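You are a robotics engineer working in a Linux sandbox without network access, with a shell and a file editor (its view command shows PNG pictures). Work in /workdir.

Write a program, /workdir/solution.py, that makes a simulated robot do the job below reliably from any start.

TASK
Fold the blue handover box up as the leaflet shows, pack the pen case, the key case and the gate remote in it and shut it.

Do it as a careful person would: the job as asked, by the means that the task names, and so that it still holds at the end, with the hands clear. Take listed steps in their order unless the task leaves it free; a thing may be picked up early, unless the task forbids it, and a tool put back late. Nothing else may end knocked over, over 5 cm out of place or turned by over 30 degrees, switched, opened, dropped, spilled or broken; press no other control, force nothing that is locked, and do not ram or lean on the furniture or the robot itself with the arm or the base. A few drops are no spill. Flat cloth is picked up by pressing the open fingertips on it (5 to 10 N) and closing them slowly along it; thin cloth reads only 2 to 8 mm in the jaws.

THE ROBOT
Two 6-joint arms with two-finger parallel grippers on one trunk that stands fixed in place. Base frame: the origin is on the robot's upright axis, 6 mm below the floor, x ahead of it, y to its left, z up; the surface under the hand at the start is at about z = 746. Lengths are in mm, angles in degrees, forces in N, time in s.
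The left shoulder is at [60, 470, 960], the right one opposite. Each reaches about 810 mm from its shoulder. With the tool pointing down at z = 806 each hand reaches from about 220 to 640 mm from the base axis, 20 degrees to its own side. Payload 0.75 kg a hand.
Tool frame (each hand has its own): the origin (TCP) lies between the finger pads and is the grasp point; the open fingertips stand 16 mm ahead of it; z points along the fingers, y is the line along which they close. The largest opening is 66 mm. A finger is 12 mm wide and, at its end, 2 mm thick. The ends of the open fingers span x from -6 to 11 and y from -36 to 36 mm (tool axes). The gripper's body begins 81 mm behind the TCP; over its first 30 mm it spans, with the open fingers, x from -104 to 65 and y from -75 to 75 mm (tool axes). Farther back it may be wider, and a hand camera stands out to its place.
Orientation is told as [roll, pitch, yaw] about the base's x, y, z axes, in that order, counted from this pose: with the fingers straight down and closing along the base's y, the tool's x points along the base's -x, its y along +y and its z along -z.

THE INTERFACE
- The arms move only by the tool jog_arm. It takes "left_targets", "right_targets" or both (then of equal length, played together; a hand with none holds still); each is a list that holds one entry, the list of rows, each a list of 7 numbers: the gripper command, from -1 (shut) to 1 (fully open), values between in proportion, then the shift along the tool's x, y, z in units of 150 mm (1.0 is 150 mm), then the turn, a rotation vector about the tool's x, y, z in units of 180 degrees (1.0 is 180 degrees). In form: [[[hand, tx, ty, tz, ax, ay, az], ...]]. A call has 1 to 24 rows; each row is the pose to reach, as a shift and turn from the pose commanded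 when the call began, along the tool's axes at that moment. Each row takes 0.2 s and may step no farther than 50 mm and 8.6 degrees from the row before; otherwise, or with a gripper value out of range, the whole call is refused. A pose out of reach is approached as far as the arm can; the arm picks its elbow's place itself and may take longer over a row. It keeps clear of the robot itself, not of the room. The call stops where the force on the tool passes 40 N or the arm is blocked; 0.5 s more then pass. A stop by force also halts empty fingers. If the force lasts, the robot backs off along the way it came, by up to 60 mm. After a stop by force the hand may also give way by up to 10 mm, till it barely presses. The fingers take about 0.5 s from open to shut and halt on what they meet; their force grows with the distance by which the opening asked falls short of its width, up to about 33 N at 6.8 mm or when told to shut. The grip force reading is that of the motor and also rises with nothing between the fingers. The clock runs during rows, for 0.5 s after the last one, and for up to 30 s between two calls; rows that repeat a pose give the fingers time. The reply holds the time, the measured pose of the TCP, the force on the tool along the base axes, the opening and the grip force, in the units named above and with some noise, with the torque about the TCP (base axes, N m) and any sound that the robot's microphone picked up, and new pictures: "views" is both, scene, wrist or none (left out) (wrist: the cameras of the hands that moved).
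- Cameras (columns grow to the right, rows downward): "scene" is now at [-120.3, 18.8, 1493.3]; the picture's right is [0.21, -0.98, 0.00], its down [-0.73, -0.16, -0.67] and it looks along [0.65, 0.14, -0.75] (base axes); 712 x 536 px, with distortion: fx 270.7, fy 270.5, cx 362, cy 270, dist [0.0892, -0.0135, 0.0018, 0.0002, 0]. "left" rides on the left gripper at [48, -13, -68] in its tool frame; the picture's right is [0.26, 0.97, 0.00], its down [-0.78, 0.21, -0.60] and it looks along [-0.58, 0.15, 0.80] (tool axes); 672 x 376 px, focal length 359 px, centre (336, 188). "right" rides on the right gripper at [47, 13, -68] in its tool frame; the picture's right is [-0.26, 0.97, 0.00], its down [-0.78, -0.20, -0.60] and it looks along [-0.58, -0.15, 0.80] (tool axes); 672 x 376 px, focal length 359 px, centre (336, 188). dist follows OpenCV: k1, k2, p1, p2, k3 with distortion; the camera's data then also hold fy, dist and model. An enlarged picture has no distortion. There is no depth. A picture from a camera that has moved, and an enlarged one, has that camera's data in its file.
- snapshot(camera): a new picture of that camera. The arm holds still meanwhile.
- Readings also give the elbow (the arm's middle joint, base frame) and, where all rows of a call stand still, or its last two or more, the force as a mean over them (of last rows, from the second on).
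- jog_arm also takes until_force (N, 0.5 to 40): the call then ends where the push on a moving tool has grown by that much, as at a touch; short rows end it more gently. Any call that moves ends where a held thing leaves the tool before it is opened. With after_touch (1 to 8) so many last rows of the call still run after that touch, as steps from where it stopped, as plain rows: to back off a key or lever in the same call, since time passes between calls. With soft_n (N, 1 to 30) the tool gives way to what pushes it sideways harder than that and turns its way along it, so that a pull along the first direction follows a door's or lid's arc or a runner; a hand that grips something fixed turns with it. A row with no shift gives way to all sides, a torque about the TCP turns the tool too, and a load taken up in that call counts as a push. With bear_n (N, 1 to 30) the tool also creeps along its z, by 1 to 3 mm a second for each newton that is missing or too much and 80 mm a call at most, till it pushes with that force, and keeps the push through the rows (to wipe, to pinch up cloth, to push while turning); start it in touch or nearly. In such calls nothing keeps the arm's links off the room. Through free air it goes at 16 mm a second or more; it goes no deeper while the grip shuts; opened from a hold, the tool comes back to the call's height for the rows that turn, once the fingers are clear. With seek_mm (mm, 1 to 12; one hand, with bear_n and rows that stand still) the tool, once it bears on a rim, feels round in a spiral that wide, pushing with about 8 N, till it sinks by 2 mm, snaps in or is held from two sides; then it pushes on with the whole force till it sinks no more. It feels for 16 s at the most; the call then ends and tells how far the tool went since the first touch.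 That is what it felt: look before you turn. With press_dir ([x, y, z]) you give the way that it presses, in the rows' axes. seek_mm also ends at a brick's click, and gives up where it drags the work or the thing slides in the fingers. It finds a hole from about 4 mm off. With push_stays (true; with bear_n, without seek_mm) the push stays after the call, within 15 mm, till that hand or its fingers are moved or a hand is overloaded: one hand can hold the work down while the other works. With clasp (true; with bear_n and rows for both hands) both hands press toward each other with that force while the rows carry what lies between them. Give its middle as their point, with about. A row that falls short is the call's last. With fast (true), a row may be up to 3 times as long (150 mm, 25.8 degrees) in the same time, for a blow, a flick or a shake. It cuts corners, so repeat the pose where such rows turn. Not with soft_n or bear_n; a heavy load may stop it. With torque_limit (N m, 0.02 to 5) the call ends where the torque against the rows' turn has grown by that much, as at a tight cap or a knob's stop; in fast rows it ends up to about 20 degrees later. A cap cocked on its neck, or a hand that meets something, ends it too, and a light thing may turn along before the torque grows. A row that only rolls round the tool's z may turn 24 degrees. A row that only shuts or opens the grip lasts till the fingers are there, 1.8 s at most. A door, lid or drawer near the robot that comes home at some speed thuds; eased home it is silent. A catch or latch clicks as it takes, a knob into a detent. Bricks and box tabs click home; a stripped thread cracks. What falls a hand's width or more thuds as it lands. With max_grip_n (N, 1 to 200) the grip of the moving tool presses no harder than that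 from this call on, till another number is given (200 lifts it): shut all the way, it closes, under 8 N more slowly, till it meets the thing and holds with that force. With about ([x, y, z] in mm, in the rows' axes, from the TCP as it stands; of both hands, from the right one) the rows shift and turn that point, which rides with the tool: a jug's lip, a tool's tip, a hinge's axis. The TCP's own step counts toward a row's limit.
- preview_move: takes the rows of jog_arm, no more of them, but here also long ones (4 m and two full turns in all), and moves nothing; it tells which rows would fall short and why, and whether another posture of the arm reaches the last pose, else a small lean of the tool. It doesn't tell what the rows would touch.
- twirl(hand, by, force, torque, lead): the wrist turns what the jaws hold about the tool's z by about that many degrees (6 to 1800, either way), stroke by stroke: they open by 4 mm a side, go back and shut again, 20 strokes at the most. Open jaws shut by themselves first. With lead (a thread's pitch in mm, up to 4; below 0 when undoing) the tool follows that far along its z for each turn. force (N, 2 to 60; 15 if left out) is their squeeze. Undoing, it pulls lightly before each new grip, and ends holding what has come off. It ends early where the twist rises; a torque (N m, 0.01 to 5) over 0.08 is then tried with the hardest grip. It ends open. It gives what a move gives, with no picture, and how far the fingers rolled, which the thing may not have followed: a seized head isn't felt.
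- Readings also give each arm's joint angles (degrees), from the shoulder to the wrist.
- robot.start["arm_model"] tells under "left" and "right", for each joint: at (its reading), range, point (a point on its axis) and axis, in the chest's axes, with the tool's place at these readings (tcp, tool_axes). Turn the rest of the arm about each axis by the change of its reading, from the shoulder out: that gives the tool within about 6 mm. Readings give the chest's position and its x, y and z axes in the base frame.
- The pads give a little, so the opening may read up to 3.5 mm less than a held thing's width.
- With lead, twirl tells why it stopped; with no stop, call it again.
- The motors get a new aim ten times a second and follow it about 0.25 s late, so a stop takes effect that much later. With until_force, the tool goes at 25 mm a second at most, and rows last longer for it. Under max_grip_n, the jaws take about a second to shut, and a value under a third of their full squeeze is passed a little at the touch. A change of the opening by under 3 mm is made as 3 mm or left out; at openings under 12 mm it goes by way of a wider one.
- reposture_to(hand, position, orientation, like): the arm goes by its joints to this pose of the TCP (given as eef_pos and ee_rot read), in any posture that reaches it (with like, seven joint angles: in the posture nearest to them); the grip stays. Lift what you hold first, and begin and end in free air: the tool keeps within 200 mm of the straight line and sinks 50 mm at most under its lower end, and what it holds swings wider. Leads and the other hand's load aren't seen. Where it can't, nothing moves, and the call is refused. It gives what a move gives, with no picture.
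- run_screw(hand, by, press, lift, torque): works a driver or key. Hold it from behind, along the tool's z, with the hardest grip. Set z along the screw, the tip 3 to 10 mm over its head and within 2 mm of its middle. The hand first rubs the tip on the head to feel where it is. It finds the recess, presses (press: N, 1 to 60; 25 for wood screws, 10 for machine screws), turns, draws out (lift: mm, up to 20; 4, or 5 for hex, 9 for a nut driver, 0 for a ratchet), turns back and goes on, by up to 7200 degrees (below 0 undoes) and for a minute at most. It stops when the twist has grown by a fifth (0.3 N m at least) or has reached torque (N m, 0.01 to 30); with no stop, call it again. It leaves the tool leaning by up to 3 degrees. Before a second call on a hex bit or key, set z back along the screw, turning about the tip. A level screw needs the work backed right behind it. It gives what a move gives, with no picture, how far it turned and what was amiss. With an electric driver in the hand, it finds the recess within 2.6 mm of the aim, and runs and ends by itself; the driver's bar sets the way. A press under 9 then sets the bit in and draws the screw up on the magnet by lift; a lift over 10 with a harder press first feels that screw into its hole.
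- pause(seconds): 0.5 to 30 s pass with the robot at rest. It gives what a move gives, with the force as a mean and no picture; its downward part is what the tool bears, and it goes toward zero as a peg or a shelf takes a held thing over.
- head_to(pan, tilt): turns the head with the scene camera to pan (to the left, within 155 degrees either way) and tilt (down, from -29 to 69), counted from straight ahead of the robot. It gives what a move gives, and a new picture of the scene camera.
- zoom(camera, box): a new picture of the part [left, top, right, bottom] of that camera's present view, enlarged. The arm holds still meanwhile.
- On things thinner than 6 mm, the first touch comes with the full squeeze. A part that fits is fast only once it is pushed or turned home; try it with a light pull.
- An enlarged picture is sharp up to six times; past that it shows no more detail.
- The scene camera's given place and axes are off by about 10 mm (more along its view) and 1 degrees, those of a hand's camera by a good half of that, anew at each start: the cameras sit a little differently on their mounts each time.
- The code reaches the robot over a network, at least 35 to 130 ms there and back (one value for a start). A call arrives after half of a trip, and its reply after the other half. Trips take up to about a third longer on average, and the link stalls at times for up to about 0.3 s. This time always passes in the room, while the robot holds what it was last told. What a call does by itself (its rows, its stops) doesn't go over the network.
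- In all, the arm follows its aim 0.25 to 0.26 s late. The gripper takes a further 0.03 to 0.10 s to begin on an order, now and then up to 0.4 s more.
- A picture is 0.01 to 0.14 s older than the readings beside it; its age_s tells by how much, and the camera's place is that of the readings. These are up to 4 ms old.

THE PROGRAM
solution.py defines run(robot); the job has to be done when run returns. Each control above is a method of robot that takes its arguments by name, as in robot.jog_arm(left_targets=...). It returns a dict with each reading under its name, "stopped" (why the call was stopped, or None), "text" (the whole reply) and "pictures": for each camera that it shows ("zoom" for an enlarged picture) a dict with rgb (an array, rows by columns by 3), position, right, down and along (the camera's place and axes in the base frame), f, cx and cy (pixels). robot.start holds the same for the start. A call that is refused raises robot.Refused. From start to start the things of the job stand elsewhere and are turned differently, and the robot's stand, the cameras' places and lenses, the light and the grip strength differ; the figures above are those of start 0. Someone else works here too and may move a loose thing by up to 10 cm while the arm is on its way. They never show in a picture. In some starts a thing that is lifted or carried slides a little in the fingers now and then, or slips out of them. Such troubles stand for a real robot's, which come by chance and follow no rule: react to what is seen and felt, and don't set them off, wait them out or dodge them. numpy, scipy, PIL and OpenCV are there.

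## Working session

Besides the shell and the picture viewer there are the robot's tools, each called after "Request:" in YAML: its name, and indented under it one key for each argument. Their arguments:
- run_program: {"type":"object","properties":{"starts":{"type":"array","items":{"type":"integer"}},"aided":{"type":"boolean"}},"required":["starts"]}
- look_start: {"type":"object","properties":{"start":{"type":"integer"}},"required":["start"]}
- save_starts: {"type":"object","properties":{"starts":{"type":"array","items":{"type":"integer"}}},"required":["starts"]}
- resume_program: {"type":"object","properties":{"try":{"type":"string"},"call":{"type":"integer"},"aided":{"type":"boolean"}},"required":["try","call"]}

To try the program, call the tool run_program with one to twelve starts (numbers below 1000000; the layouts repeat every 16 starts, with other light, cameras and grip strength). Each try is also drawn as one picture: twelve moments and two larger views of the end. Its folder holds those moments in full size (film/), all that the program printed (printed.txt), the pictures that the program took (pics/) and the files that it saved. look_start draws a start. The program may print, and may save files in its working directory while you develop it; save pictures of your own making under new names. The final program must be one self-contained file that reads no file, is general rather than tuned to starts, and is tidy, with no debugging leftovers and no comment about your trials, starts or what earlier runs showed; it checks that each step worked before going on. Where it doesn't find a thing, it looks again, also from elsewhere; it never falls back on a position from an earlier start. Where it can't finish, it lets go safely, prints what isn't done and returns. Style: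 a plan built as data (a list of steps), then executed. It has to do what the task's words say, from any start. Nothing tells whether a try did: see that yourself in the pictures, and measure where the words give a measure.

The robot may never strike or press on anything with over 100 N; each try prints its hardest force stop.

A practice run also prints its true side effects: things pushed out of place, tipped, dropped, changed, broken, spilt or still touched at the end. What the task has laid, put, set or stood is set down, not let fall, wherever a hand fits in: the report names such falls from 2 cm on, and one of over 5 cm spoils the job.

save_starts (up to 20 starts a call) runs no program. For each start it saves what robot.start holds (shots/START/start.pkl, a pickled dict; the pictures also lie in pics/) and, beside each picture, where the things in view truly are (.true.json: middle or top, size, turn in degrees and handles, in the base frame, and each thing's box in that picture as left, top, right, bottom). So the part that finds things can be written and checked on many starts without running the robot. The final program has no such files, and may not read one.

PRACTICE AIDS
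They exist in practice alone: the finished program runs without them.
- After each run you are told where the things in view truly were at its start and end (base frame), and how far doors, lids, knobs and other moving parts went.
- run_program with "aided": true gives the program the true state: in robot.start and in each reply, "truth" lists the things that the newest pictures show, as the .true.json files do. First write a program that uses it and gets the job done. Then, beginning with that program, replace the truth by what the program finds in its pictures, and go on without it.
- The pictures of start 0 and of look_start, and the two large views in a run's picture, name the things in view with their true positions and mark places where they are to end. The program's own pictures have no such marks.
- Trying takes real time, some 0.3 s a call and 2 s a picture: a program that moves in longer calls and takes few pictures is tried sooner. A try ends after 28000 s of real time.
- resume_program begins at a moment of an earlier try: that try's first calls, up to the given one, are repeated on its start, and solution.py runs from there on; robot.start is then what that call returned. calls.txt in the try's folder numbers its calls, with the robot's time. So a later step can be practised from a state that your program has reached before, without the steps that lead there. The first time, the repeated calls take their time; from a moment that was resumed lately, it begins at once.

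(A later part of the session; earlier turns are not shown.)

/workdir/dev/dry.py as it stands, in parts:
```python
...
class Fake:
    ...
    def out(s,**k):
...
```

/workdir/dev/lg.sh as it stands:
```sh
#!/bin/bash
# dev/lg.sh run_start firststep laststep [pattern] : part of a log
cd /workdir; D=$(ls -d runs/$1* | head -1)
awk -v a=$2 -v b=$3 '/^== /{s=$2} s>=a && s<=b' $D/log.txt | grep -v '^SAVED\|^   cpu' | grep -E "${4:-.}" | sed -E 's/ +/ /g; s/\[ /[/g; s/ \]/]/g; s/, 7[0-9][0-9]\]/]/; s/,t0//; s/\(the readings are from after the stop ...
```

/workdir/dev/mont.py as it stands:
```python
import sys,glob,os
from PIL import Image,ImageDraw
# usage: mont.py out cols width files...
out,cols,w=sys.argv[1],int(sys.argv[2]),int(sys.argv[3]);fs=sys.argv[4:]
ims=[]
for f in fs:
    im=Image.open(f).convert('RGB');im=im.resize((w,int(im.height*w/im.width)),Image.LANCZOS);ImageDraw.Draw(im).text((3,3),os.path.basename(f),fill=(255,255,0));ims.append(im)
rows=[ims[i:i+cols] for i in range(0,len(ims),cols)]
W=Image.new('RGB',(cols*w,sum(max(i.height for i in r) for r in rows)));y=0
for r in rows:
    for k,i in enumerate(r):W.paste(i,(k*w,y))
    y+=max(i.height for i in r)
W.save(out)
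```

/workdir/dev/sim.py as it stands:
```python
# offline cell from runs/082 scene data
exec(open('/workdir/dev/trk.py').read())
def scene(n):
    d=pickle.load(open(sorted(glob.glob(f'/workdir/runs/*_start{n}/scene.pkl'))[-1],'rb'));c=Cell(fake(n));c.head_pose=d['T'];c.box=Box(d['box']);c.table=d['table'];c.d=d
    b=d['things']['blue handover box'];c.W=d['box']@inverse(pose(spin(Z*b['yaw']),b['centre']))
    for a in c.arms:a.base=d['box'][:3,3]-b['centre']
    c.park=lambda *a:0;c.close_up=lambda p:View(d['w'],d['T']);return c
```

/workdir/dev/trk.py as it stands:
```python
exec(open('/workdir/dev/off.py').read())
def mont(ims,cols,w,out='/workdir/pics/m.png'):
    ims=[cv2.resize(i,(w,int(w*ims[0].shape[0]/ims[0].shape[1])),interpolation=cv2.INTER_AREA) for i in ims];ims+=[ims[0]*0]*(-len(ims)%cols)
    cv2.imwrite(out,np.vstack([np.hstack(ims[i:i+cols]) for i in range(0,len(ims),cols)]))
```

```bash
cd /workdir && cat src/d_vision.py; cat dev/dbg.py
```

```text
# ---------------------------------------------------------------- seeing

def camera_pose(picture):
    return pose(squared(np.stack([picture["right"], picture["down"], picture["along"]], axis=1)), picture["position"])


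class View:
    """A picture with the pose of its camera."""

    def __init__(self, picture, T):
        self.picture, self.T = picture, T
        self.rgb = picture["rgb"].astype(np.float32)
        self.light = self.rgb.max(axis=2)
        tint = self.rgb[..., 2] - self.rgb[..., 0]
        card = tint > np.maximum(18, 0.3 * self.light)
        self.blue = np.clip(tint / np.median(np.append(tint[card], 60)), -1, 1.2).astype(np.float32)
        hue = tint / (self.rgb[..., 2] + self.rgb[..., 0] + 20)
        self.card = (hue / np.median(np.append(hue[card], 0.38))).astype(np.float32)
        self.hidden = np.zeros(hue.shape, np.float32)

    def hide(self, solids):
        """Leave out what these convex solids cover."""
        for corners in solids:
            hull = cv2.convexHull(np.clip(self.project(corners), -9999, 9999).astype(np.int32))
            cv2.fillConvexPoly(self.hidden, hull, 1)
        self.hidden = cv2.dilate(self.hidden, np.ones((int(self.picture["f"] / 70),) * 2))

    def project(self, points):
        p = self.picture
        local = apply(inverse(self.T), points)
        xy = local[..., :2] / np.maximum(local[..., 2:], 1.0)
        if "dist" in p:
            r2 = np.minimum((xy ** 2).sum(-1, keepdims=True), 3)
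            xy = xy * (1 + p["dist"][0] * r2 + p["dist"][1] * r2 ** 2)
        return xy * (p["f"], p.get("fy", p["f"])) + (p["cx"] - 0.5, p["cy"] - 0.5)

    def sample(self, image, pixels, outside=np.nan):
        pixels = np.clip(pixels, -99, 9999).astype(np.float32)
        return cv2.remap(image, pixels[..., 0], pixels[..., 1], cv2.INTER_LINEAR, borderValue=outside)

    def from_above(self, image, corner, shape, cell):
        """The image laid on the level plane through corner; rows run along y, columns along x."""
        rows, columns = np.indices(shape)
        return self.sample(image, self.project(corner + cell * (columns[..., None] * X + rows[..., None] * Y)), 0)

    def slopes(self, points, normals):
        """Pixels along the image normals for each millimetre that the points move."""
        here = self.project(points)
        return np.stack([((self.project(points + 0.1 * axis) - here) * normals).sum(1) * 10 for axis in (X, Y, Z)], axis=1)

    def colours(self, white):
        """Hue (degrees from red), saturation and brightness, with the light's colour taken out."""
        hue, saturation, brightness = cv2.split(cv2.cvtColor(cv2.GaussianBlur(self.rgb, (0, 0), 0.8) / white, cv2.COLOR_RGB2HSV))
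        return wrap(hue), saturation, brightness


def twist_columns(slopes, points, frame):
    """Change of each edge's place for a shift (mm) and turn (degrees) of the points in this frame."""
    turning = np.radians(np.cross(points - frame[:3, 3], slopes))
    return np.hstack([slopes @ frame[:3, :3], turning @ frame[:3, :3]])


def robust_step(J, misses, scale, drift, doubt):
    """Gauss-Newton step that discounts outliers and pulls back toward the first guess."""
    step, prior = np.zeros(J.shape[1]), 1 / np.square(doubt)
    for spread in (3, 2, 1.4, 1, 1):
        weights = 1 / (1 + ((misses - J @ step) / (scale * spread)) ** 2) ** 2 / (2 * scale) ** 2
        H = J.T @ (J * weights[:, None])
        step = np.linalg.solve(H + np.diag(prior), J.T @ (weights * misses) - prior * drift)
    return step, H


def finger_edges(view, reach):
    """Outline points of the open fingers, their image normals, and how far off the picture shows them."""
    points, normals = [], []
    for finger in (1, -1):
        corners = (FINGER[:8] + Y * OPEN / 2) * (1, finger, 1)
        pixels = view.project(corners)
        hull = cv2.convexHull(pixels.astype(np.float32), returnPoints=False)[:, 0]
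        for a, b in zip(hull, np.roll(hull, -1)):
            if min(a, b) < 4:
                run = pixels[b] - pixels[a]
                count = 1 + int(norm(run) / 4)
                points += [corners[a] + (corners[b] - corners[a]) * (k + 0.5) / count for k in range(count)]
                normals += [unit(vec(run[1], -run[0]))] * count
    points, normals = np.array(points), np.array(normals)
    offsets = np.arange(-reach - 3, reach + 3.1, 0.5)
    light = view.sample(view.light, view.project(points)[:, None] + normals[:, None] * offsets[:, None], 0)
    root = np.sqrt(np.minimum(light, 100))
    rise = np.where(root[:, :-10] < 7.5, root[:, 10:] - root[:, :-10], 0)
    window = rise.argmax(1)[:, None] + np.arange(10)
    weights = np.maximum(np.take_along_axis(np.diff(light), window, axis=1), 1e-3) ** 2
    misses = (weights * (offsets[window] + 0.25)).sum(1) / weights.sum(1)
    found = rise.max(1) > 2.5
    return points[found], normals[found], misses[found]


def fit_mount(views, mount):
    """True pose of a hand camera in the tool frame, from how the open fingers look."""
    drift = np.zeros(6)
    for reach in (70, 50, 30, 15, 8, 4, 3):
        rows, misses = [], []
        for view in views:
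            view.T = inverse(small_pose(drift)) @ mount
            points, normals, miss = finger_edges(view, reach)
            rows.append(twist_columns(view.slopes(points, normals), points, np.eye(4)))
            misses.append(miss)
        drift += robust_step(np.vstack(rows), np.concatenate(misses), reach / 4, drift, vec(6, 6, 6, 0.15, 0.15, 0.15))[0]
    return inverse(small_pose(drift)) @ mount


def outline_fit(view, votes, solids, centre, span, cell, yaws, ring, share=1.0):
    """Slide and turn the outline of convex solids over a picture's votes, laid on the level plane through centre.

    Returns how well the votes inside it and in a ring round it agree, from -1 to 1, and the pose.
    For a full score, this share of both has to be in view."""
    def shadow(corners, yaw):
        rays = corners @ spin(Z * yaw).T - eye
        return (eye - rays * eye[2] / rays[:, 2:])[:, :2] / cell

    eye, count = view.T[:3, 3] - centre, int(span / cell)
    half = 2 + int(max(np.abs(shadow(np.vstack(solids), yaw)).max() for yaw in yaws) + ring / cell)
    corner, size = centre - cell * (half + count) * (X + Y), (2 * (half + count) + 1,) * 2
    chart, seen = [view.from_above(np.float32(weight * (1 - view.hidden)), corner, size, cell) for weight in (votes, 1)]
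    chart, fits = cv2.GaussianBlur(chart, (0, 0), 0.7), []
    for yaw in yaws:
        shape = np.zeros((2 * half + 1,) * 2, np.float32)
        for solid in solids:
            cv2.fillConvexPoly(shape, cv2.convexHull(np.round((shadow(solid, yaw) + half) * 8).astype(np.int32)), 1, shift=3)
        pattern = 2 * shape - cv2.dilate(shape, cv2.getStructuringElement(cv2.MORPH_ELLIPSE, (1 + 2 * round(ring / cell),) * 2))
        area = share * np.abs(pattern).sum()
        if share < 1:
            area = np.maximum(area, cv2.matchTemplate(seen, np.abs(pattern), cv2.TM_CCORR))
        _, score, _, place = cv2.minMaxLoc(cv2.matchTemplate(chart, pattern, cv2.TM_CCORR) / area)
        fits.append((score, pose(spin(Z * yaw), centre + cell * vec(place[0] - count, place[1] - count, 0))))
    return max(fits, key=lambda fit: fit[0])


def find_box(view, box, span):
    """Rough pose of a box folded like this one, within span of where this one is, or None."""
    votes = np.where(view.card > 0.5, 1.0, -1.0 * (view.light > 75))
    score, T = outline_fit(view, votes, box.solids(), box.T[:3, 3], span, 5.0, range(0, 360, 3), 15)
    return T if score > 0.5 else None


def rim_edges(view, reach):
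    """Rim points of the flat blank, their image normals, and how far off the picture shows them."""
    points = EDGE_POINT[EDGE_CUT] + Z * CARD / 2
    pixels = view.project(points)
    run = unit(view.project(points + np.cross(Z, EDGE_OUT[EDGE_CUT])) - pixels)
    normals = np.stack([-run[:, 1], run[:, 0]], axis=1)
    offsets = np.arange(-reach - 6, reach + 6.1, 0.5)
    probes = pixels[:, None] + normals[:, None] * offsets[:, None]
    blue, light = view.sample(view.blue, probes), view.sample(view.light, probes)
    before, after = blue[:, 12:-13] - 0.3, blue[:, 13:-12] - 0.3
    edge = ((before >= 0) & (after < 0) & (blue[:, 6:-19] > 0.55) & (np.minimum(blue[:, 19:-6], blue[:, 25:]) < 0)
            & (np.maximum(light[:, 19:-6], light[:, 25:]) > 70))
    places = np.where(edge, offsets[12:-13] + 0.5 * before / (before - after + 1e-9), np.inf)
    misses = places[np.arange(len(points)), np.abs(places).argmin(1)]
    found = np.isfinite(misses)
    return points[found], normals[found], misses[found]


def fit_camera(view):
    """Refine view.T, a camera's pose in the flat blank's frame. Returns the fit's weight matrix, or None."""
    for reach in (60, 50, 40, 30, 20, 12, 8, 5, 3, 3):
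        points, normals, misses = rim_edges(view, reach)
        J = -twist_columns(view.slopes(points, normals), points, view.T)
        step, H = robust_step(J, misses, reach / 5, np.zeros(6), vec(12, 12, 12, 4, 4, 4))
        view.T = view.T @ small_pose(step)
    if (np.abs(misses) < 0.7).sum() < max(90, 0.75 * len(misses)):
        return None
    return np.linalg.cholesky(np.linalg.inv(np.linalg.inv(H) + np.diag([0.1] * 3 + [0.004] * 3))).T


class Edges:
    """The edges of the box at which a picture should turn from blue to something else."""

    def __init__(self, view, box, panels=range(len(NAMES))):
        chosen = np.flatnonzero(np.isin(EDGE_PANEL, list(panels)))
        panel, eye = EDGE_PANEL[chosen], view.T[:3, 3]
        frames = np.array(list(box.frames().values()))[panel]
        middle = np.einsum("nij,nj->ni", frames[:, :3, :3], EDGE_POINT[chosen]) + frames[:, :3, 3]
        out, face = np.einsum("nij,nj->ni", frames[:, :3, :3], EDGE_OUT[chosen]), frames[:, :3, 2]
        face = face * np.sign(((eye - middle) * face).sum(1, keepdims=True))
        along = np.cross(face, out)
        across = np.cross(along, unit(eye - middle))
        length, across = np.linalg.norm(across, axis=1), unit(across)
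        near, far = middle + face * CARD / 2, middle - face * CARD / 2
        hits, depths = box.cast(eye, np.vstack([near - 5 * across, near + 2 * across, far + 2.5 * across]) - eye)
        (inside, beside, beyond), behind = hits.reshape(3, -1), depths.reshape(3, -1) > 1
        striped = EDGE_CUT[chosen] & ((face * across).sum(1) < -0.5) & behind[1]
        backed = (inside == panel) | (striped & (inside >= 0) & behind[0])
        points, along = np.vstack([near, far]), np.vstack([along, -along])
        pixels = view.project(points)
        keep = np.append(backed & ((beside < 0) | striped), striped & (beyond >= 0) & behind[2])
        keep &= view.sample(view.hidden, pixels[None], 1)[0] < 0.1
        self.view, self.points, self.pixels = view, points[keep], pixels[keep]
        self.panel, self.length = np.tile(panel, 2)[keep], np.tile(length, 2)[keep]
        run = (view.project(points + along) - pixels)[keep]
        self.normals = unit(np.stack([-run[:, 1], run[:, 0]], axis=1))

    def crossings(self, reach):
        """For each pixel step along the normals, the offset at which the blue ends there, or infinity."""
        offsets = np.arange(-reach - 2, reach + 1.1)
        if not len(self.points):
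            return np.zeros((0, 2 * reach + 1))
        card = self.view.sample(self.view.card, self.pixels[:, None] + self.normals[:, None] * offsets[:, None]) - 0.4
        before, after = card[:, 2:-1], card[:, 3:]
        return np.where((before >= 0) & (after < 0) & (card[:, :-3] > 0.1), offsets[2:-1] + before / (before - after + 1e-9), np.inf)

    def misses(self, reach):
        places = self.crossings(reach)
        return places[np.arange(len(places)), np.abs(places).argmin(1)]

    def score(self, slack):
        """Length of edge that is where it should be, less a part of the length that is not."""
        return float(self.length @ (np.exp(-(self.misses(int(2 * slack)) / slack) ** 2) - 0.3))

    def agree(self, least, share=0.5):
        """Whether this share of the edges, and this many samples of them, are where they should be."""
        return (np.abs(self.misses(3)) < 1.8).sum() >= max(least, share * len(self.points))


def slid(view, box, panels):
    """The box shifted and turned on the table to where these panels fit best."""
    edges, reach = Edges(view, box, panels), 70
    near = cv2.distanceTransform(np.isinf(edges.crossings(reach)).astype(np.uint8).reshape(1, -1), cv2.DIST_L1, 3)
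    if near is None:
        return box
    votes = np.pad(np.exp(-(near.reshape(len(edges.points), -1) / 3) ** 2), ((0, 0), (1, 1)))
    J = twist_columns(view.slopes(edges.points, edges.normals), edges.points, box.T)[:, [0, 1, 5]]
    moves = np.mgrid[-27:28:3, -27:28:3, -10:11].reshape(3, -1).T
    places = np.clip(np.round(J @ moves.T) + reach + 1, 0, 2 * reach + 2).astype(int)
    x, y, yaw = moves[(edges.length @ np.take_along_axis(votes, places, axis=1)).argmax()]
    return Box(box.T @ pose(spin(Z * yaw), (x, y, 0)), box.folds)


def refined(view, box, panels, doubts, reaches):
    """Fit the box's place and its creases to the edges of these panels; doubts tell how far each crease may give."""
    drift = np.zeros(2 + len(NAMES))
    for reach in reaches:
        edges, frames = Edges(view, box, panels), box.frames()
        misses, slopes = edges.misses(reach), view.slopes(edges.points, edges.normals)
        columns = list(twist_columns(slopes, edges.points, box.T)[:, [0, 1, 5]].T)
        for name in NAMES[1:]:
            turning = twist_columns(slopes, edges.points, frames[name] @ shift(vec(*PANELS[name][1], 0)))[:, 3:]
            columns.append(turning @ PANELS[name][2] * np.isin(edges.panel, carried_by(name)))
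        found = np.isfinite(misses)
        step = robust_step(np.transpose(columns)[found], misses[found], max(0.7, reach / 5), drift, np.append((10, 10, 4), doubts))[0]
        drift += step
        box = Box(box.T @ pose(spin(Z * step[2]), (*step[:2], 0)), {name: box.folds[name] + turn for name, turn in zip(NAMES[1:], step[3:])})
    return box


def track(view, box, loose):
    """The box as the picture shows it.

    loose gives a range of angles for each crease that was worked on; untouched and locked creases stay as they are."""
    def settled(open_names):
        return set(range(len(NAMES))).difference(*map(carried_by, open_names))

    waiting = [name for name in NAMES if name in loose]
    firm = {name: angle for name, angle in box.folds.items() if angle in (0, 90) and name not in loose}
    doubts = [1e-9 if name in firm else 6.0 if name in loose else 1.5 for name in NAMES[1:]]
    box = refined(view, slid(view, box, settled(waiting)), settled(waiting), doubts, (8, 5, 3))
    while waiting:
        name = waiting.pop(0)
        panels = settled(waiting).intersection(carried_by(name))
        choices = [box.folded({name: angle}) for angle in np.arange(loose[name][0], loose[name][1] + 1, 3.0)]
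        box = max(choices, key=lambda choice: Edges(view, choice, panels).score(4))
        box = refined(view, box, settled(waiting), doubts, (8, 4))
    return refined(view, box, settled(()), doubts, (4, 3)).folded(firm)
import sys,pickle,time,glob
np.set_printoptions(suppress=True,linewidth=220,precision=1)
TN={'left side':('side',-1),'right side':('side',1),'left front ear':('front ear',-1),'right front ear':('front ear',1),'left back ear':('back ear',-1),'right back ear':('back ear',1),'front wall':'front','wall top':'top','inner wall':'inner','back wall':'back','lid':'lid','lid flap':'flap','left lid wing':('wing',-1),'right lid wing':('wing',1)}
SH={('side',-1):'L',('side',1):'R',('front ear',-1):'LF',('front ear',1):'RF',('back ear',-1):'LB',('back ear',1):'RB','front':'F','top':'T','inner':'I','back':'B','lid':'lid','flap':'flap',('wing',-1):'LW',('wing',1):'RW'}
VERBOSE=0
class Spy:
    """Development wrapper: logs extra reply text, keeps the newest truth."""
    def __init__(s,robot):
        s._r=robot;s.start=robot.start;s.Refused=robot.Refused;s.n=0;s.folds={};s.seen={};s.box=None;s.clock=0;s.things={};s._truth(robot.start)
        sys.stdout=open('log.txt','w',buffering=1)
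    def _truth(s,r):
        if r.get('truth'):
            s.seen={TN[t['name'][18:]]:t['now'] for t in r['truth'] if t['name'][18:] in TN};s.folds.update(s.seen)
            s.things.update({t['name']:t for t in r['truth']});s.box=s.things.get('blue handover box')
    def __getattr__(s,k):
        def f(**kw):
            r=getattr(s._r,k)(**kw);s.n+=1;s._truth(r);s.clock=r.get('clock',s.clock)
            if k in('jog_arm','reposture_to','pause'):
                for l in r['text'].split('\n'):
                    if not l.startswith(('left_','right_','chest','head','clock','left joints','right joints','stops so far')):print('  TXT',s.n,l[:260])
            return r
        return f
    def tr(s,all=False):
        if not s.box:return ''
        old=s.__dict__.setdefault('old',{});ks=[k for k in SH if k in s.folds and (all or abs(s.folds[k]-old.get(k,0))>.9)];old.update({k:s.folds[k] for k in ks})
        return f"box{[int(v) for v in s.box['centre']]},{s.box['yaw']:.0f},t{s.box['tilt']} "+' '.join(f"{SH[k]}{'=' if k in s.seen else '~'}{s.folds[k]:.1f}" for k in ks)
def note(cell,tag,arm=None,finger=0,pic=None):
    r=cell.robot;arm=arm or cell.left;B=inverse(cell.box.T)
    if pic and 'w' in pic: draw(cell,cell.hand_view(arm),tag)
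    if pic and 's' in pic: draw(cell,cell.close_up(apply(cell.box.T,[(x,y,z) for x in(-130,130) for y in ((-140,140) if 'l' not in pic else (-100,300)) for z in (0,70 if 'h' not in pic else 200)])),tag)
    if pic and 'o' in pic:
        o=cell.left if arm is cell.right else cell.right;v=View(r.start['pictures'].get(o.side) or dict(rgb=np.zeros((2,2,3)),f=359,cx=336,cy=188),o.tool@o.mount);c=v.project(arm.tip(-finger));k=70
        draw(cell,View(r.zoom(camera=o.side,box=[int(v) for v in np.clip([c[0]-k,c[1]-k*.6,c[0]+k,c[1]+k*.6],0,[672,376]*2)])['pictures']['zoom'],v.T),tag)
    print(f'[{r.n} {r.clock:.0f}s] {tag}','tip',apply(B,arm.tip(finger)),'F',B[:3,:3]@arm.force,'w',arm.opening,arm.reply[arm.side+'_finger_force'],r.tr())
CELL=[None]
import io
class _P(pickle.Pickler):
    def persistent_id(s,o):
        if isinstance(o,Spy):return 'robot'
        if isinstance(o,type) and globals().get(o.__name__) is o and o.__name__ in('Cell','Arm','Box','Hold','Stroke','Stance'):return o.__name__
def save(cell,tag):
    r=cell.robot
    with open(f'state_{tag}.pkl','wb') as f:_P(f).dump((cell,r.n,r.folds,r.things))
    print(f'SAVED {tag} at call {r.n}')
def load(robot,path):
    class U(pickle.Unpickler):
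        def persistent_load(s,k):return robot if k=='robot' else globals()[k]
    cell,n,f,t=U(open('/workdir/runs/'+path,'rb')).load();robot.n=n;robot.folds={**f,**robot.folds};robot.things={**t,**robot.things};CELL[0]=cell
    if 'left_eef_pos' in robot.start:cell.left.hear(robot.start)
    cell.obstacles.update({arm.side: planes_of(SHOULDER + arm.shoulder) for arm in cell.arms})
    return cell
def troubled(cell):
    r=cell.robot;r.troubles=r.__dict__.get('troubles',0)+1;note(cell,'trouble',None,0,'slh')
    if r.troubles>MAXT:raise Exception('too many troubles')
MAXT=12
def sighted(cell,item,view,camera,score,T):
    import os;os.makedirs('my',exist_ok=True);r=cell.robot;im=np.ascontiguousarray(view.picture['rgb'][...,::-1])
    cv2.polylines(im,[cv2.convexHull(view.project(apply(T,item.solid)).astype(np.int32))],True,(0,255,0),1)
    name=f"my/{r.n:04d}_item";pickle.dump((view.picture,view.T,view.hidden>0,item.name,cell.white[camera],T),open(name+'.pkl','wb'));cv2.imwrite(name+'.png',im)
    t=r.things.get(item.name);L=inverse(cell.box.T)@T
    print(f'[{r.n}] sight',item.name,camera,round(score,2),*((T[:3,3],round(wrap(heading(T[:,1]),180)),'inbox',L[:2,3],'true',t and (np.add(t['centre'],cell.right.base).round(),t['yaw'])) if score>.35 else ()))
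def play_plan(robot,cell=None,first=0,last=99):
    cell=CELL[0]=cell or Cell(robot)
    for i,e in enumerate(PLAN):
        if first<=i<=last:
            t=time.process_time();print(f'== {i}',e[0])
            ok=carry_out(cell,*e);print(f'   cpu {time.process_time()-t:.0f} clock {robot.clock:.0f}',robot.tr())
            if not ok:print('NOT DONE');return
            save(cell,str(i))
    print('ALL DONE',robot.tr(1))
def draw(cell,view,tag,box=None):
    import os;os.makedirs('my',exist_ok=True);r=cell.robot;box=box or cell.box
    name=f"my/{r.n:03d}_{tag.replace(' ','_')}";pickle.dump((view.picture,view.T,box.T,box.folds,r.folds,r.box,[(a.tool,a.opening,a.joints()) for a in(cell.left,cell.right)]),open(name+'.pkl','wb'))
    im=np.ascontiguousarray(view.picture['rgb'][...,::-1])
    for T,o in zip(box.frames().values(),OUTLINES):
        for a,b in zip(o,np.roll(o,-1,0)):
            n=int(norm(b-a)/5)+2
            for p in view.project(apply(T,np.c_[np.linspace(a,b,n),np.full(n,1.5)])):
                if np.abs(p).max()<2000:cv2.circle(im,(int(p[0]*8),int(p[1]*8)),4,(0,255,255),-1,cv2.LINE_AA,3)
    cv2.imwrite(name+'.png',im)
def servo_log(a,options):
    with open('servo.pkl','ab') as f:
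        q=a.joints();P,A,T=a.links(q);F=a.force;M=np.array(a.reply[a.side+'_torque'])
        pickle.dump(dict(n=a.robot.n,side=a.side,cmd=a.angles(a.command),q=q,aim=a.aim,way=a.way,load=a.load(q),tau=np.cross(A,T[:3,3]-P)@F/1000+A@M,F=F,M=M,opt=options,stopped=a.reply['stopped']),f)
def experiment(f):
    def run(robot):
        robot=Spy(robot)
        try: f(robot)
        except Exception:
            import traceback;print(traceback.format_exc()[-700:])
        robot.head_to(pan=120,tilt=0)
    return run
def true_box(things,folds):
    """Box from truth (pivots and centre), in the true base frame."""
    b=things['blue handover box'];P=[(None,vec(0,0,0),b['centre'])]
    for t in things.values():
        k=TN.get(t['name'][18:])
        if k in('front','back','top','inner','lid','flap') or k and k[0]=='side':P.append((PANELS[k][0],vec(*PANELS[k][1],0),t['pivot']))
        if k:P.append((k,vec(*(OUTLINES[NAMES.index(k)].min(0)+OUTLINES[NAMES.index(k)].max(0))/2,0),t['centre']))
    mk=lambda x:Box(pose(spin(Z*x[3]),x[:3])).folded(folds)
    def f(x):
        F=mk(x).frames();return np.concatenate([apply(F[k or 'floor'],p)-q for k,p,q in P]+[[x[3]-b['yaw']]])
    return mk(least_squares(f,[*b['centre'],b['yaw']],loss='soft_l1',f_scale=.5).x)
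def sync(cell,show=True):
    r=cell.robot;r.things={};r.snapshot(camera='scene');fixB(r);tb=true_box(r.things,r.folds)
    if not hasattr(cell,'W'):cell.W=cell.box.T@inverse(tb.T)
    T=cell.W@tb.T;T[2,3]=cell.box.T[2,3];cell.box=Box(T,tb.folds)
    if show:print(f'[{r.n}] sync',r.tr())
def fixB(r):
    t=r.things.get('blue handover box lid')
    if t and 'back' not in r.seen:
        c=spin(Z*-r.box['yaw'])@(np.array(t['centre'])-r.box['centre']);L=r.folds['lid']
        r.folds['back']=round(heading(vec(c[1]-79,c[2]))-heading(vec(51.5+74*cos(L),74*sin(L))),1)
def paint(v,box):
    im=np.ascontiguousarray(v.picture['rgb'][...,::-1])
    e=Edges(v,box);m=e.misses(4)
    for p,k in zip(e.pixels[::2],m[::2]):cv2.circle(im,(int(p[0]*8),int(p[1]*8)),6,(0,255,0) if abs(k)<1.8 else (0,0,255),-1,cv2.LINE_AA,3)
    return im
def looked(cell,view,box,loose,seen):
    import os;os.makedirs('my',exist_ok=True);r=cell.robot;e=Edges(view,box);g=np.abs(e.misses(3))<1.8
    name=f"my/{r.n:04d}";pickle.dump((view.picture,view.T,view.hidden>0,cell.box.T,cell.box.folds,loose,dict(r.folds)),open(name+'.pkl','wb'));cv2.imwrite(name+'.png',paint(view,box))
    if loose is None and seen:return
    print(f'[{r.n} {r.clock:.0f}s] look','' if seen else 'FAILED',f'{g.sum()}/{len(g)}',box.T[:2,3].round(),round(heading(box.T[:,0])),' '.join(f"{SH[k]}={box.folds[k]:.1f}"+(f"({r.folds[k]:.1f})" if k in r.seen else '') for k in SH if k in (loose or ()) or k in r.seen and abs(r.folds[k]-box.folds[k])>5 or abs(box.folds[k]-cell.box.folds[k])>3))
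def which(robot,paths):
    class U(pickle.Unpickler):
        def persistent_load(s,k):return robot if k=='robot' else globals()[k]
    def d(p):
        r=U(open('/workdir/runs/'+p,'rb')).load()[0].left.reply
        return sum(norm(np.subtract(r[k],robot.start[k])) for k in('left_eef_pos','right_eef_pos','clock') if k in robot.start)
    return min(paths,key=d)
def resume(robot,*items):
    """items: (run, step, last)"""
    P={f'{r}/state_{s}.pkl':(s,l) for r,s,l in items};p=which(robot,P);print('RESUME',p)
    play_plan(robot,load(robot,p),P[p][0]+1,P[p][1])
```

```bash
cd /workdir && ls runs/087_start0/my | grep png | tail -32 | tr '\n' ' '; BOX=1 dev/lg.sh 087_start0 21 24 | cut -c1-200 | head -60; rm -f pics/m.png; python3 dev/mont.py pics/m.png 2 640 runs/087_start0/my/0679.png runs/087_start0/my/0696.png runs/087_start0/my/0699.png runs/087_start0/my/0701.png
```

```text
0666.png 0679.png 0682.png 0688.png 0696.png 0699.png 0701.png 0725.png 0726.png 0728.png 0730.png 0731.png 0733.png 0735.png 0736.png 0738.png 0740.png 0741.png 0743.png 0745.png 0746.png 0748.png 0750.png 0751.png 0753.png 629_trouble.png 729_trouble.png 734_trouble.png 739_trouble.png 744_trouble.png 749_trouble.png 754_trouble.png == 21 pack the pen case
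[563] look 624/705 [406. 100.] 7 
[564] sight pen case scene -0.06
[565] sight pen case scene 0.94 [533. -163.9 758.2] -82 inbox [92.1 -277.5] true (array([532., -159., 768.]), -81.0)
 plan 2.1 [421. 40.] 27 [0.0, 1.3]
 stroke right -30 1 0 0.0
[576] clamp tip [-5.2 -76. 16.6] F [-0.6 0.1 2.5] w 8.2 33.0 box[411, 111],8 L=89.0 R=89.0 LF=89.6 RF=89.6 LB=87.1 RB=88.2 F=89.7 T=85.4 I=95.2 B=33.6 flap~62.4 LW~87.4 RW~88.4
[581] look 572/617 [421. 39.] 28 T=90.0(84.7)
[584] look 620/691 [421. 39.] 28 
[585] sight pen case scene -0.06
[586] sight pen case scene 0.94 [533. -163.9 758.2] -82 inbox [4.8 -231.3] true (array([532., -159., 768.]), -81.0)
 transfer 27 1 1.2 right 0
[589] sight pen case right 0.95 [530.5 -161.4 758.2] -82 inbox [3.8 -227.9] true (array([532., -159., 768.]), -81.0)
[591] picked tip [6.9 -227.1 10.5] F [1.8 -0.4 1.1] w 34.6 18.6 box[426, 52],28 
[598] put tip [4.2 28.5 8.8] F [0.6 1. 4.9] w 34.6 19.1 box[426, 53],28 
[603] look 610/691 [422. 40.] 28 
[604] sight pen case scene 0.86 [412.5 62.9 756.2] 29 inbox [2.3 24.8] true (array([410., 67., 766.]), -152.0)
== 22 pack the key case
[605] look 609/691 [422. 40.] 28 
[606] sight key case scene 0.13
[607] sight key case scene 0.95 [402.5 -152.4 758.2] -78 inbox [-106.8 -161.1] true (array([402., -149., 768.]), -78.0)
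 transfer 14 1 0.4 right 0
[609] sight key case right 0.96 [400. -150.9 758.2] -79 inbox [-108.3 -158.6] true (array([402., -149., 768.]), -78.0)
[611] picked tip [-108.2 -156.2 8.8] F [-1.1 -0.8 1.8] w 37.3 19.6 box[426, 53],28 
[616] put tip [-33.3 -22.6 16.9] F [-1.9 -1.4 11.6] w 37.3 19.5 box[426, 53],28 
[621] look 599/692 [422. 38.] 28 
[622] sight key case scene 0.93 [404.5 1.8 756.2] 28 inbox [-32.6 -24.] true (array([403., 4., 766.]), -152.0)
== 23 pack the gate remote
[623] look 597/692 [422. 38.] 28 
[624] sight gate remote scene 0.21
[625] sight gate remote scene 0.94 [470.5 -190.4 758.2] 89 inbox [-64.9 -224.6] true (array([471., -186., 767.]), -90.0)
 transfer -40 1 1.9 right 0
[628] sight gate remote right 0.06
While trying to pack the gate remote: the gate remote was moved
[629] trouble tip [128.7 486.9 300.] F [4.1 -0.7 1.3] w 65.7 0.0 box[426, 52],28 
[636] look 597/692 [422. 38.] 28 
[637] sight gate remote scene 0.22
[638] sight gate remote scene 0.94 [415.5 -151.4 758.2] -87 inbox [-95. -164.3] true (array([416., -148., 767.]), -87.0)
 transfer 40 -1 1.9 right 0
[641] sight gate remote right 0.74 [414. -151.9 758.2] -87 inbox [-96.6 -164.] true (array([416., -148., 767.]), -87.0)
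[643] picked tip [-93.3 -160.6 12.3] F [-3.8 -0.3 3.8] w 35.0 19.0 box[426, 52],28 
[650] put tip [48. -22.9 11.7] F [-1.4 -0.7 1.1] w 35.0 19.4 box[426, 52],28 
[655] look 598/691 [423. 36.] 28 
[656] sight gate remote scene 0.85 [474.4 37. 756.2] 24 inbox [45.9 -23.4] true (array([474., 41., 765.]), -152.0)
== 24 see that all three lie in the box
[657] look 598/690 [423. 36.] 28 
[658] sight pen case scene 0.87 [411.4 61.5 756.2] 28 inbox [1.9 27.9] true (array([410., 65., 766.]), -151.0)
[659] look 599/690 [423. 36.] 28 
[660] sight key case scene 0.92 [405.4 0.5 756.2] 29 inbox [-32.2 -23.] true (array([404., 3., 766.]), -151.0)
[661] look 598/690 [423. 36.] 28 
[662] sight gate remote scene 0.85 [474.4 37. 756.2] 24 inbox [45.9 -23.4] true (array([474., 41., 765.]), -152.0)
```

View /workdir/pics/m.png

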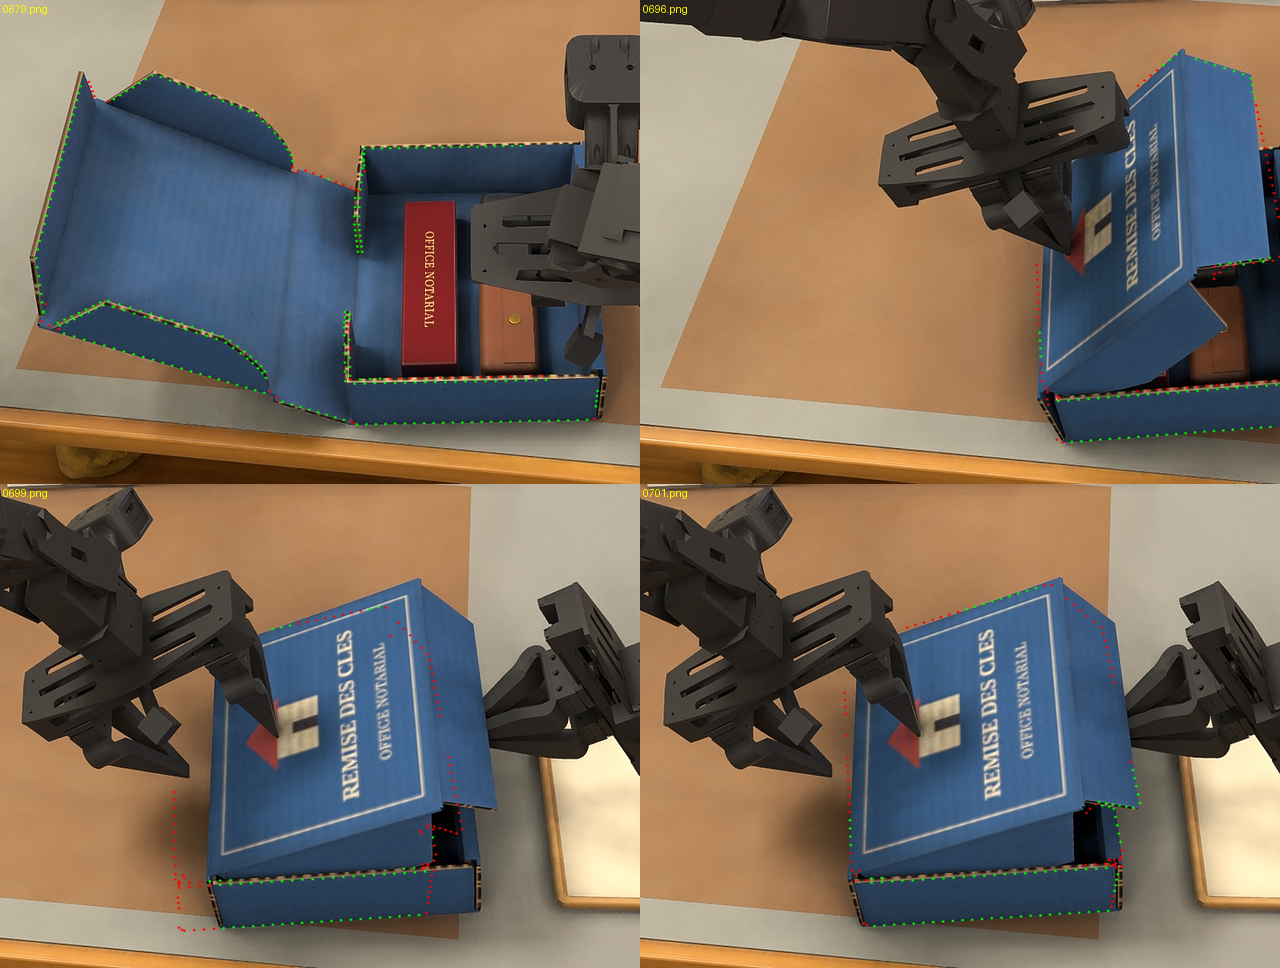

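```bash
cd /workdir && cat dev/sv.py; python3 dev/sv.py 087_start0 682 700; sed -n '120,142p' runs/087_start0/calls.txt | cut -c1-200; ls runs/087_start0/film
```

```text
import pickle,sys,numpy as np,glob
np.set_printoptions(suppress=True,precision=1,linewidth=200)
f=open(glob.glob('/workdir/runs/'+sys.argv[1]+'*')[0]+'/servo.pkl','rb');a,b=map(int,sys.argv[2:4])
while 1:
    try:d=pickle.load(f)
    except EOFError:break
    if a<=d['n']<=b:print(d['n'],d['side'][0],'q',d['q'].round(),'cmd-q',d['cmd']-d['q'],'aim-q',d['aim']-d['q'],'F',d['F'].round(),'S' if d['stopped'] else '')
683 r q [ 40.  50.  78.  81.  49. 154.] cmd-q [-0.  -0.5 -0.5  0.9 -0.1 -0.5] aim-q [ 0.1 -0.1  0.2  0.5  0.  -0.4] F [-5. -4.  2.] 
684 r q [ 41.  52.  77.  80.  48. 152.] cmd-q [-0.2  1.9  1.1 -3.2 -0.5  0. ] aim-q [-0.1  0.3  0.5  2.9  0.7 -0.1] F [ 2.  4. 22.] 
685 l q [ 17. -18. 108.  -1.  91.  15.] cmd-q [-0.2 -0.4 -0.6 -0.  -0.1 -0.2] aim-q [-0.2  0.  -0.   0.  -0.1 -0.2] F [ 3.  0. -0.] 
687 l q [ 20.  15. 131. -56.  59.  49.] cmd-q [ 0.3 -0.2  0.1 -0.5  0.1  0.6] aim-q [ 0.2 -0.1  0.1 -0.2  0.2  0.3] F [1. 0. 2.] 
689 l q [ 20.  16. 131. -57.  58.  51.] cmd-q [ 0.3 -0.1  0.1 -0.6  0.   0.6] aim-q [ 0.2  0.   0.1 -0.3  0.1  0.4] F [0. 0. 3.] 
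690 l q [  2.  11. 131. -64.  52.  38.] cmd-q [-0.1 -1.4 -0.6  0.1  0.5 -0.2] aim-q [-0.  -0.1 -0.   0.2  0.2 -0. ] F [ 0. -0. -4.] 
691 l q [-17.   6. 121. -61.  47.  12.] cmd-q [-0.3 -0.2 -0.8 -0.2 -0.2  0. ] aim-q [-0.2 -0.  -0.  -0.1 -0.   0.2] F [-4.  3.  1.] 
692 l q [-33.  20. 105. -37.  40. -19.] cmd-q [-0.5 -0.2 -0.7  0.6 -0.1 -0.8] aim-q [-0.4 -0.1 -0.1  0.2  0.1 -0.6] F [-4.  3.  2.] 
693 l q [-36.  26. 100. -22.  41. -32.] cmd-q [-0.2  0.  -0.9  0.5  0.6 -0.4] aim-q [-0.1  0.1 -0.3 -0.   0.4 -0.1] F [-4.  2.  3.] 
694 r q [ 41.  51.  77.  79.  48. 153.] cmd-q [-0.  -1.5 -0.5  1.4 -0.2 -1. ] aim-q [-0.   0.5  0.2  1.2 -0.1 -1.1] F [-1. -2. -2.] 
695 r q [ 37.  47.  84.  78.  51. 151.] cmd-q [-0.1 -2.4 -0.2  0.4  0.4 -0.7] aim-q [-0.1 -0.4 -0.1  0.3  0.2 -0.6] F [ 6.  4. -6.] 
697 l q [-39.  29.  95. -14.  45. -45.] cmd-q [-0.  -1.5  0.2 -0.1  0.   0.3] aim-q [-0.1 -0.2  0.2 -0.4  0.1  0. ] F [ 5. -5.  1.] 
698 l q [-34.  27. 108. -49.  29.  -8.] cmd-q [-0.1 -0.2  0.2 -0.9 -0.5  0.6] aim-q [-0.2  0.1  0.2 -1.3 -0.3  0.3] F [0. 2. 7.] 
700 l q [-34.  27. 108. -51.  29.  -6.] cmd-q [-0.2  0.7  0.  -0.2 -0.4  0.1] aim-q [-0.3  0.8 -0.  -0.6 -0.2 -0.1] F [-2.  4. 12.] 
120 274.5 s jog_arm
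121 276.1 s jog_arm
122 278.3 s jog_arm
123 280.1 s jog_arm
124 281.6 s jog_arm
125 283.4 s jog_arm
126 283.5 s zoom
127 286.6 s jog_arm
128 286.7 s zoom
129 288.9 s jog_arm
130 289.8 s jog_arm
131 290.8 s jog_arm
132 293.6 s jog_arm
133 294.8 s jog_arm
134 295.8 s jog_arm
135 297.0 s jog_arm
136 301.8 s jog_arm
137 310.4 s pause
138 311.7 s jog_arm
139 314.7 s jog_arm
140 314.8 s zoom
141 316.2 s jog_arm
142 317.0 s jog_arm
00_1204s.png
01_1273s.png
02_1340s.png
03_1490s.png
04_1573s.png
05_1642s.png
06_1643s.png
07_1645s.png
08_1646s.png
09_1650s.png
10_1653s.png
11_1653s.png
```

```bash
cd /workdir
cat dev/dry.sh; cat dev/dry.py; cat dev/lg.sh; cat dev/mk.sh
```

```text
export OMP_NUM_THREADS=1; cd /workdir; (python3 dev/dry.py $1 > /tmp/d1.txt 2>&1 &  python3 dev/dry.py $2 > /tmp/d2.txt 2>&1; wait); cat /tmp/d1.txt /tmp/d2.txt | sed -E 's/plan [012]\.[0-9] \[[^]]*\] -?[0-9]+ \[[^]]*\];? ?//g; s/transfer -?[0-9]+ -?1 [012]\.[0-9]* right 0//' | sed -E "s#dip -?[0-9.]+ -?[0-9.]+ *##g; s#stroke left 0 -?1 0 0\.[0-9];? ?##g; s#ear plan[^;]*;?##g" | grep -vE '^[0-9]+ [a-z_]+ [0-9]+s *$' | cut -c1-220
# dry run of the plan with a perfect robot: python3 dev/dry.py N...
exec(open('/workdir/dev/sim.py').read())
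import contextlib
servo_log=note=save=looked=sighted=lambda *a,**k:0
class Fake:
    class Refused(Exception):pass
    def __init__(s,c):s.c=c;s.n=0;s.clock=0;s.thick=2;s.rep=dict(c.robot.start);s.worst=99
    def out(s,**k):
        s.n+=1;r=dict(s.rep,stopped=None,text='');s.clock+=.6+k.get('seconds',0)
        for a in s.c.arms:
            rows=k.get(a.side+'_targets')
            if rows:
                s.clock+=.2*len(rows[0]);P=[np.eye(4)]+[small_pose(np.array(x[1:])*([150]*3+[180]*3)) for x in rows[0]]
                for A,B in zip(P,P[1:]):
                    m=pose_vector(inverse(A)@B)
                    if norm(m[:3])>50 or norm(m[3:])>8.6:print('   ROW TOO LONG',m)
                Q=a.angles(np.array([a.command@inverse(P[-1])@p for p in P]));mg=np.minimum(Q-JOINT_LOW,JOINT_HIGH-Q).min(0)
                if np.delete(mg,4).min()<-4.5 or (JOINT_HIGH-Q)[:,4].min()<-5:print('   LIMIT',a.side,mg.round())
                if np.abs(np.diff(Q,axis=0)).max()>30:print('   JUMP',a.side,np.abs(np.diff(Q,axis=0)).max(0).round())
                rm=min(s.c.room(np.vstack(a.hand_parts(a.true_pose(q),a.grip)[2:])) for q in Q)
                if rm<5:print('   ROOM',a.side,round(rm),min(s.c.obstacles,key=lambda k:min(outside(s.c.obstacles[k],np.vstack(a.hand_parts(a.true_pose(q),a.grip)[2:])).min() for q in Q)),round(norm(a.wrench[:3])))
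            r[a.side+'_joint angles']=np.insert(a.signs*a.aim,2,0);r[a.side+'_eef_pos']=a.links(a.aim)[2][:3,3];r[a.side+'_opening']=max(a.grip,s.thick)
        return r
    jog_arm=pause=reposture_to=out
for n in map(int,sys.argv[1:]):
    c=CELL[0]=scene(n)
    with contextlib.redirect_stdout(None):map_the_table(c)
    del c.park;R=c.robot=c.left.robot=c.right.robot=Fake(c);c.park(*c.arms);c.check_box=lambda:0;seen={}
    SEQ={'side':[0,5,20,40,74,74,85],'front ear':[0,50,84],'back ear':[0,50,87],'front':[0,32,32,9,90],'top':[0,45],'inner':[0,20,135],'back':[0,42],'wing':[0,88],'flap':[0,62]}
    def look(loose=None):
        for k in loose or ():
            if k=='flap' and loose[k][1]<50:continue
            s=SEQ.get(k if isinstance(k,str) else k[0]);i=seen[k]=seen.get(k,-1)+1
            if s and i<len(s):c.box=c.box.folded({k:s[i]})
    c.look=look
    def glance(loose):c.box=c.box.folded({'back':90,'lid':70})
    c.glance=glance
    where={it:sight_item(c,it,View(c.d['z'],c.head_pose),'scene',c.tray,100) for it in(PEN_CASE,KEY_CASE,REMOTE)}
    def sight_from_head(cell,it,T,span):return where.get(it,c.box.T@it.spot)
    def sight_from_hand(cell,arm,it,T,span,share):return where.pop(it)
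    def clamp(arm,most=0):arm.jaws(0,4);arm.clicks=1
    print('#####',n,c.box.T[:2,3].round(),round(heading(c.box.T[:,0])),'tray',c.tray[:2,3].round())
    for i,(what,step,*args) in list(enumerate(PLAN))[4:]:
        R.thick=36 if step is pack else 2;t=time.time();buf=io.StringIO()
        with contextlib.redirect_stdout(buf):
            for k in range(2):
                try:step(c,*args);break
                except Trouble as e:print('TROUBLE',e);let_go(c)
        L=[l.strip() for l in buf.getvalue().split('\n') if l.strip() and not (l.startswith('  ear') and n!=0) and not(l.startswith('  stroke') and float(l.split()[-1])<1.5)]
        if L:print(i,step.__name__,f'{time.time()-t:.0f}s','; '.join(dict.fromkeys(L)))
    print('calls',R.n,'clock',round(R.clock))
#!/bin/bash
# dev/lg.sh run_start firststep laststep [pattern] : part of a log
cd /workdir; D=$(ls -d runs/$1* | head -1)
awk -v a=$2 -v b=$3 '/^== /{s=$2} s>=a && s<=b' $D/log.txt | grep -v '^SAVED\|^   cpu' | grep -E "${4:-.}" | sed -E 's/ +/ /g; s/\[ /[/g; s/ \]/]/g; s/, 7[0-9][0-9]\]/]/; s/,t0//; s/\(the readings are from after the stop\)//; s/; the commanded pose is now the measured one//' | sed -E "s/ [0-9]+s\]/]/; s/box\[[^]]*\],-?[0-9]+ /${BOX:+&}/" | cut -c1-190
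#!/bin/bash
# dev/mk.sh < experiment  : solution.py = src + dbg + experiment
cd /workdir; cat > dev/exp.py; cat src/*.py dev/dbg.py dev/exp.py > solution.py; python3 -m py_compile solution.py
```

```bash
cd /workdir && cat dev/sim.py; bash dev/dry.sh "6" "1"
```

```text
# offline cell from runs/082 scene data
exec(open('/workdir/dev/trk.py').read())
def scene(n):
    d=pickle.load(open(sorted(glob.glob(f'/workdir/runs/*_start{n}/scene.pkl'))[-1],'rb'));c=Cell(fake(n));c.head_pose=d['T'];c.box=Box(d['box']);c.table=d['table'];c.d=d
    b=d['things']['blue handover box'];c.W=d['box']@inverse(pose(spin(Z*b['yaw']),b['centre']))
    for a in c.arms:a.base=d['box'][:3,3]-b['centre']
    c.park=lambda *a:0;c.close_up=lambda p:View(d['w'],d['T']);return c
##### 6 [448. 215.] 17 tray [405. -97.]
14 lock_front 5s plan 22.4 [388. 140.] 7 [0.0, 0.0, 20.1, 1.2]; TROUBLE the right hand cannot get at the box
17 raise_back 1s stroke right -40 1 0 2.4
21 pack 1s transfer -27 -1 8.8 left 20
22 pack 1s transfer -14 1 0.4 left 0
23 pack 1s transfer 40 -1 5.4 left 0
25 shut_lid 1s stroke right 0 1 0 1.5; ROOM right -15 tray 18; ROOM right -15 tray 0
calls 372 clock 1042
##### 1 [517. 209.] -28 tray [324. -82.]
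4 raise_side 1s stroke left 0 1 0 1.4; stroke left 0 1 0 1.2; stroke left 0 1 0 1.1
14 lock_front 3s plan 5.4 [472. 104.] 22 [0.0, 0.0, 3.0, 0.4]; stroke right -25 1 0 3.0; ROOM right -1 tray 14; ROOM right -10 tray 20; ROOM right -3 tray 13
18 fold_wing 1s ROOM left -12 plate 0
21 pack 1s transfer -14 -1 7.6 left 20
22 pack 1s transfer 0 1 0.0 left 0
23 pack 1s transfer 14 1 2.2 left -11
25 shut_lid 1s ROOM right -1 tray 18; ROOM right -1 tray 0
calls 386 clock 1090
```

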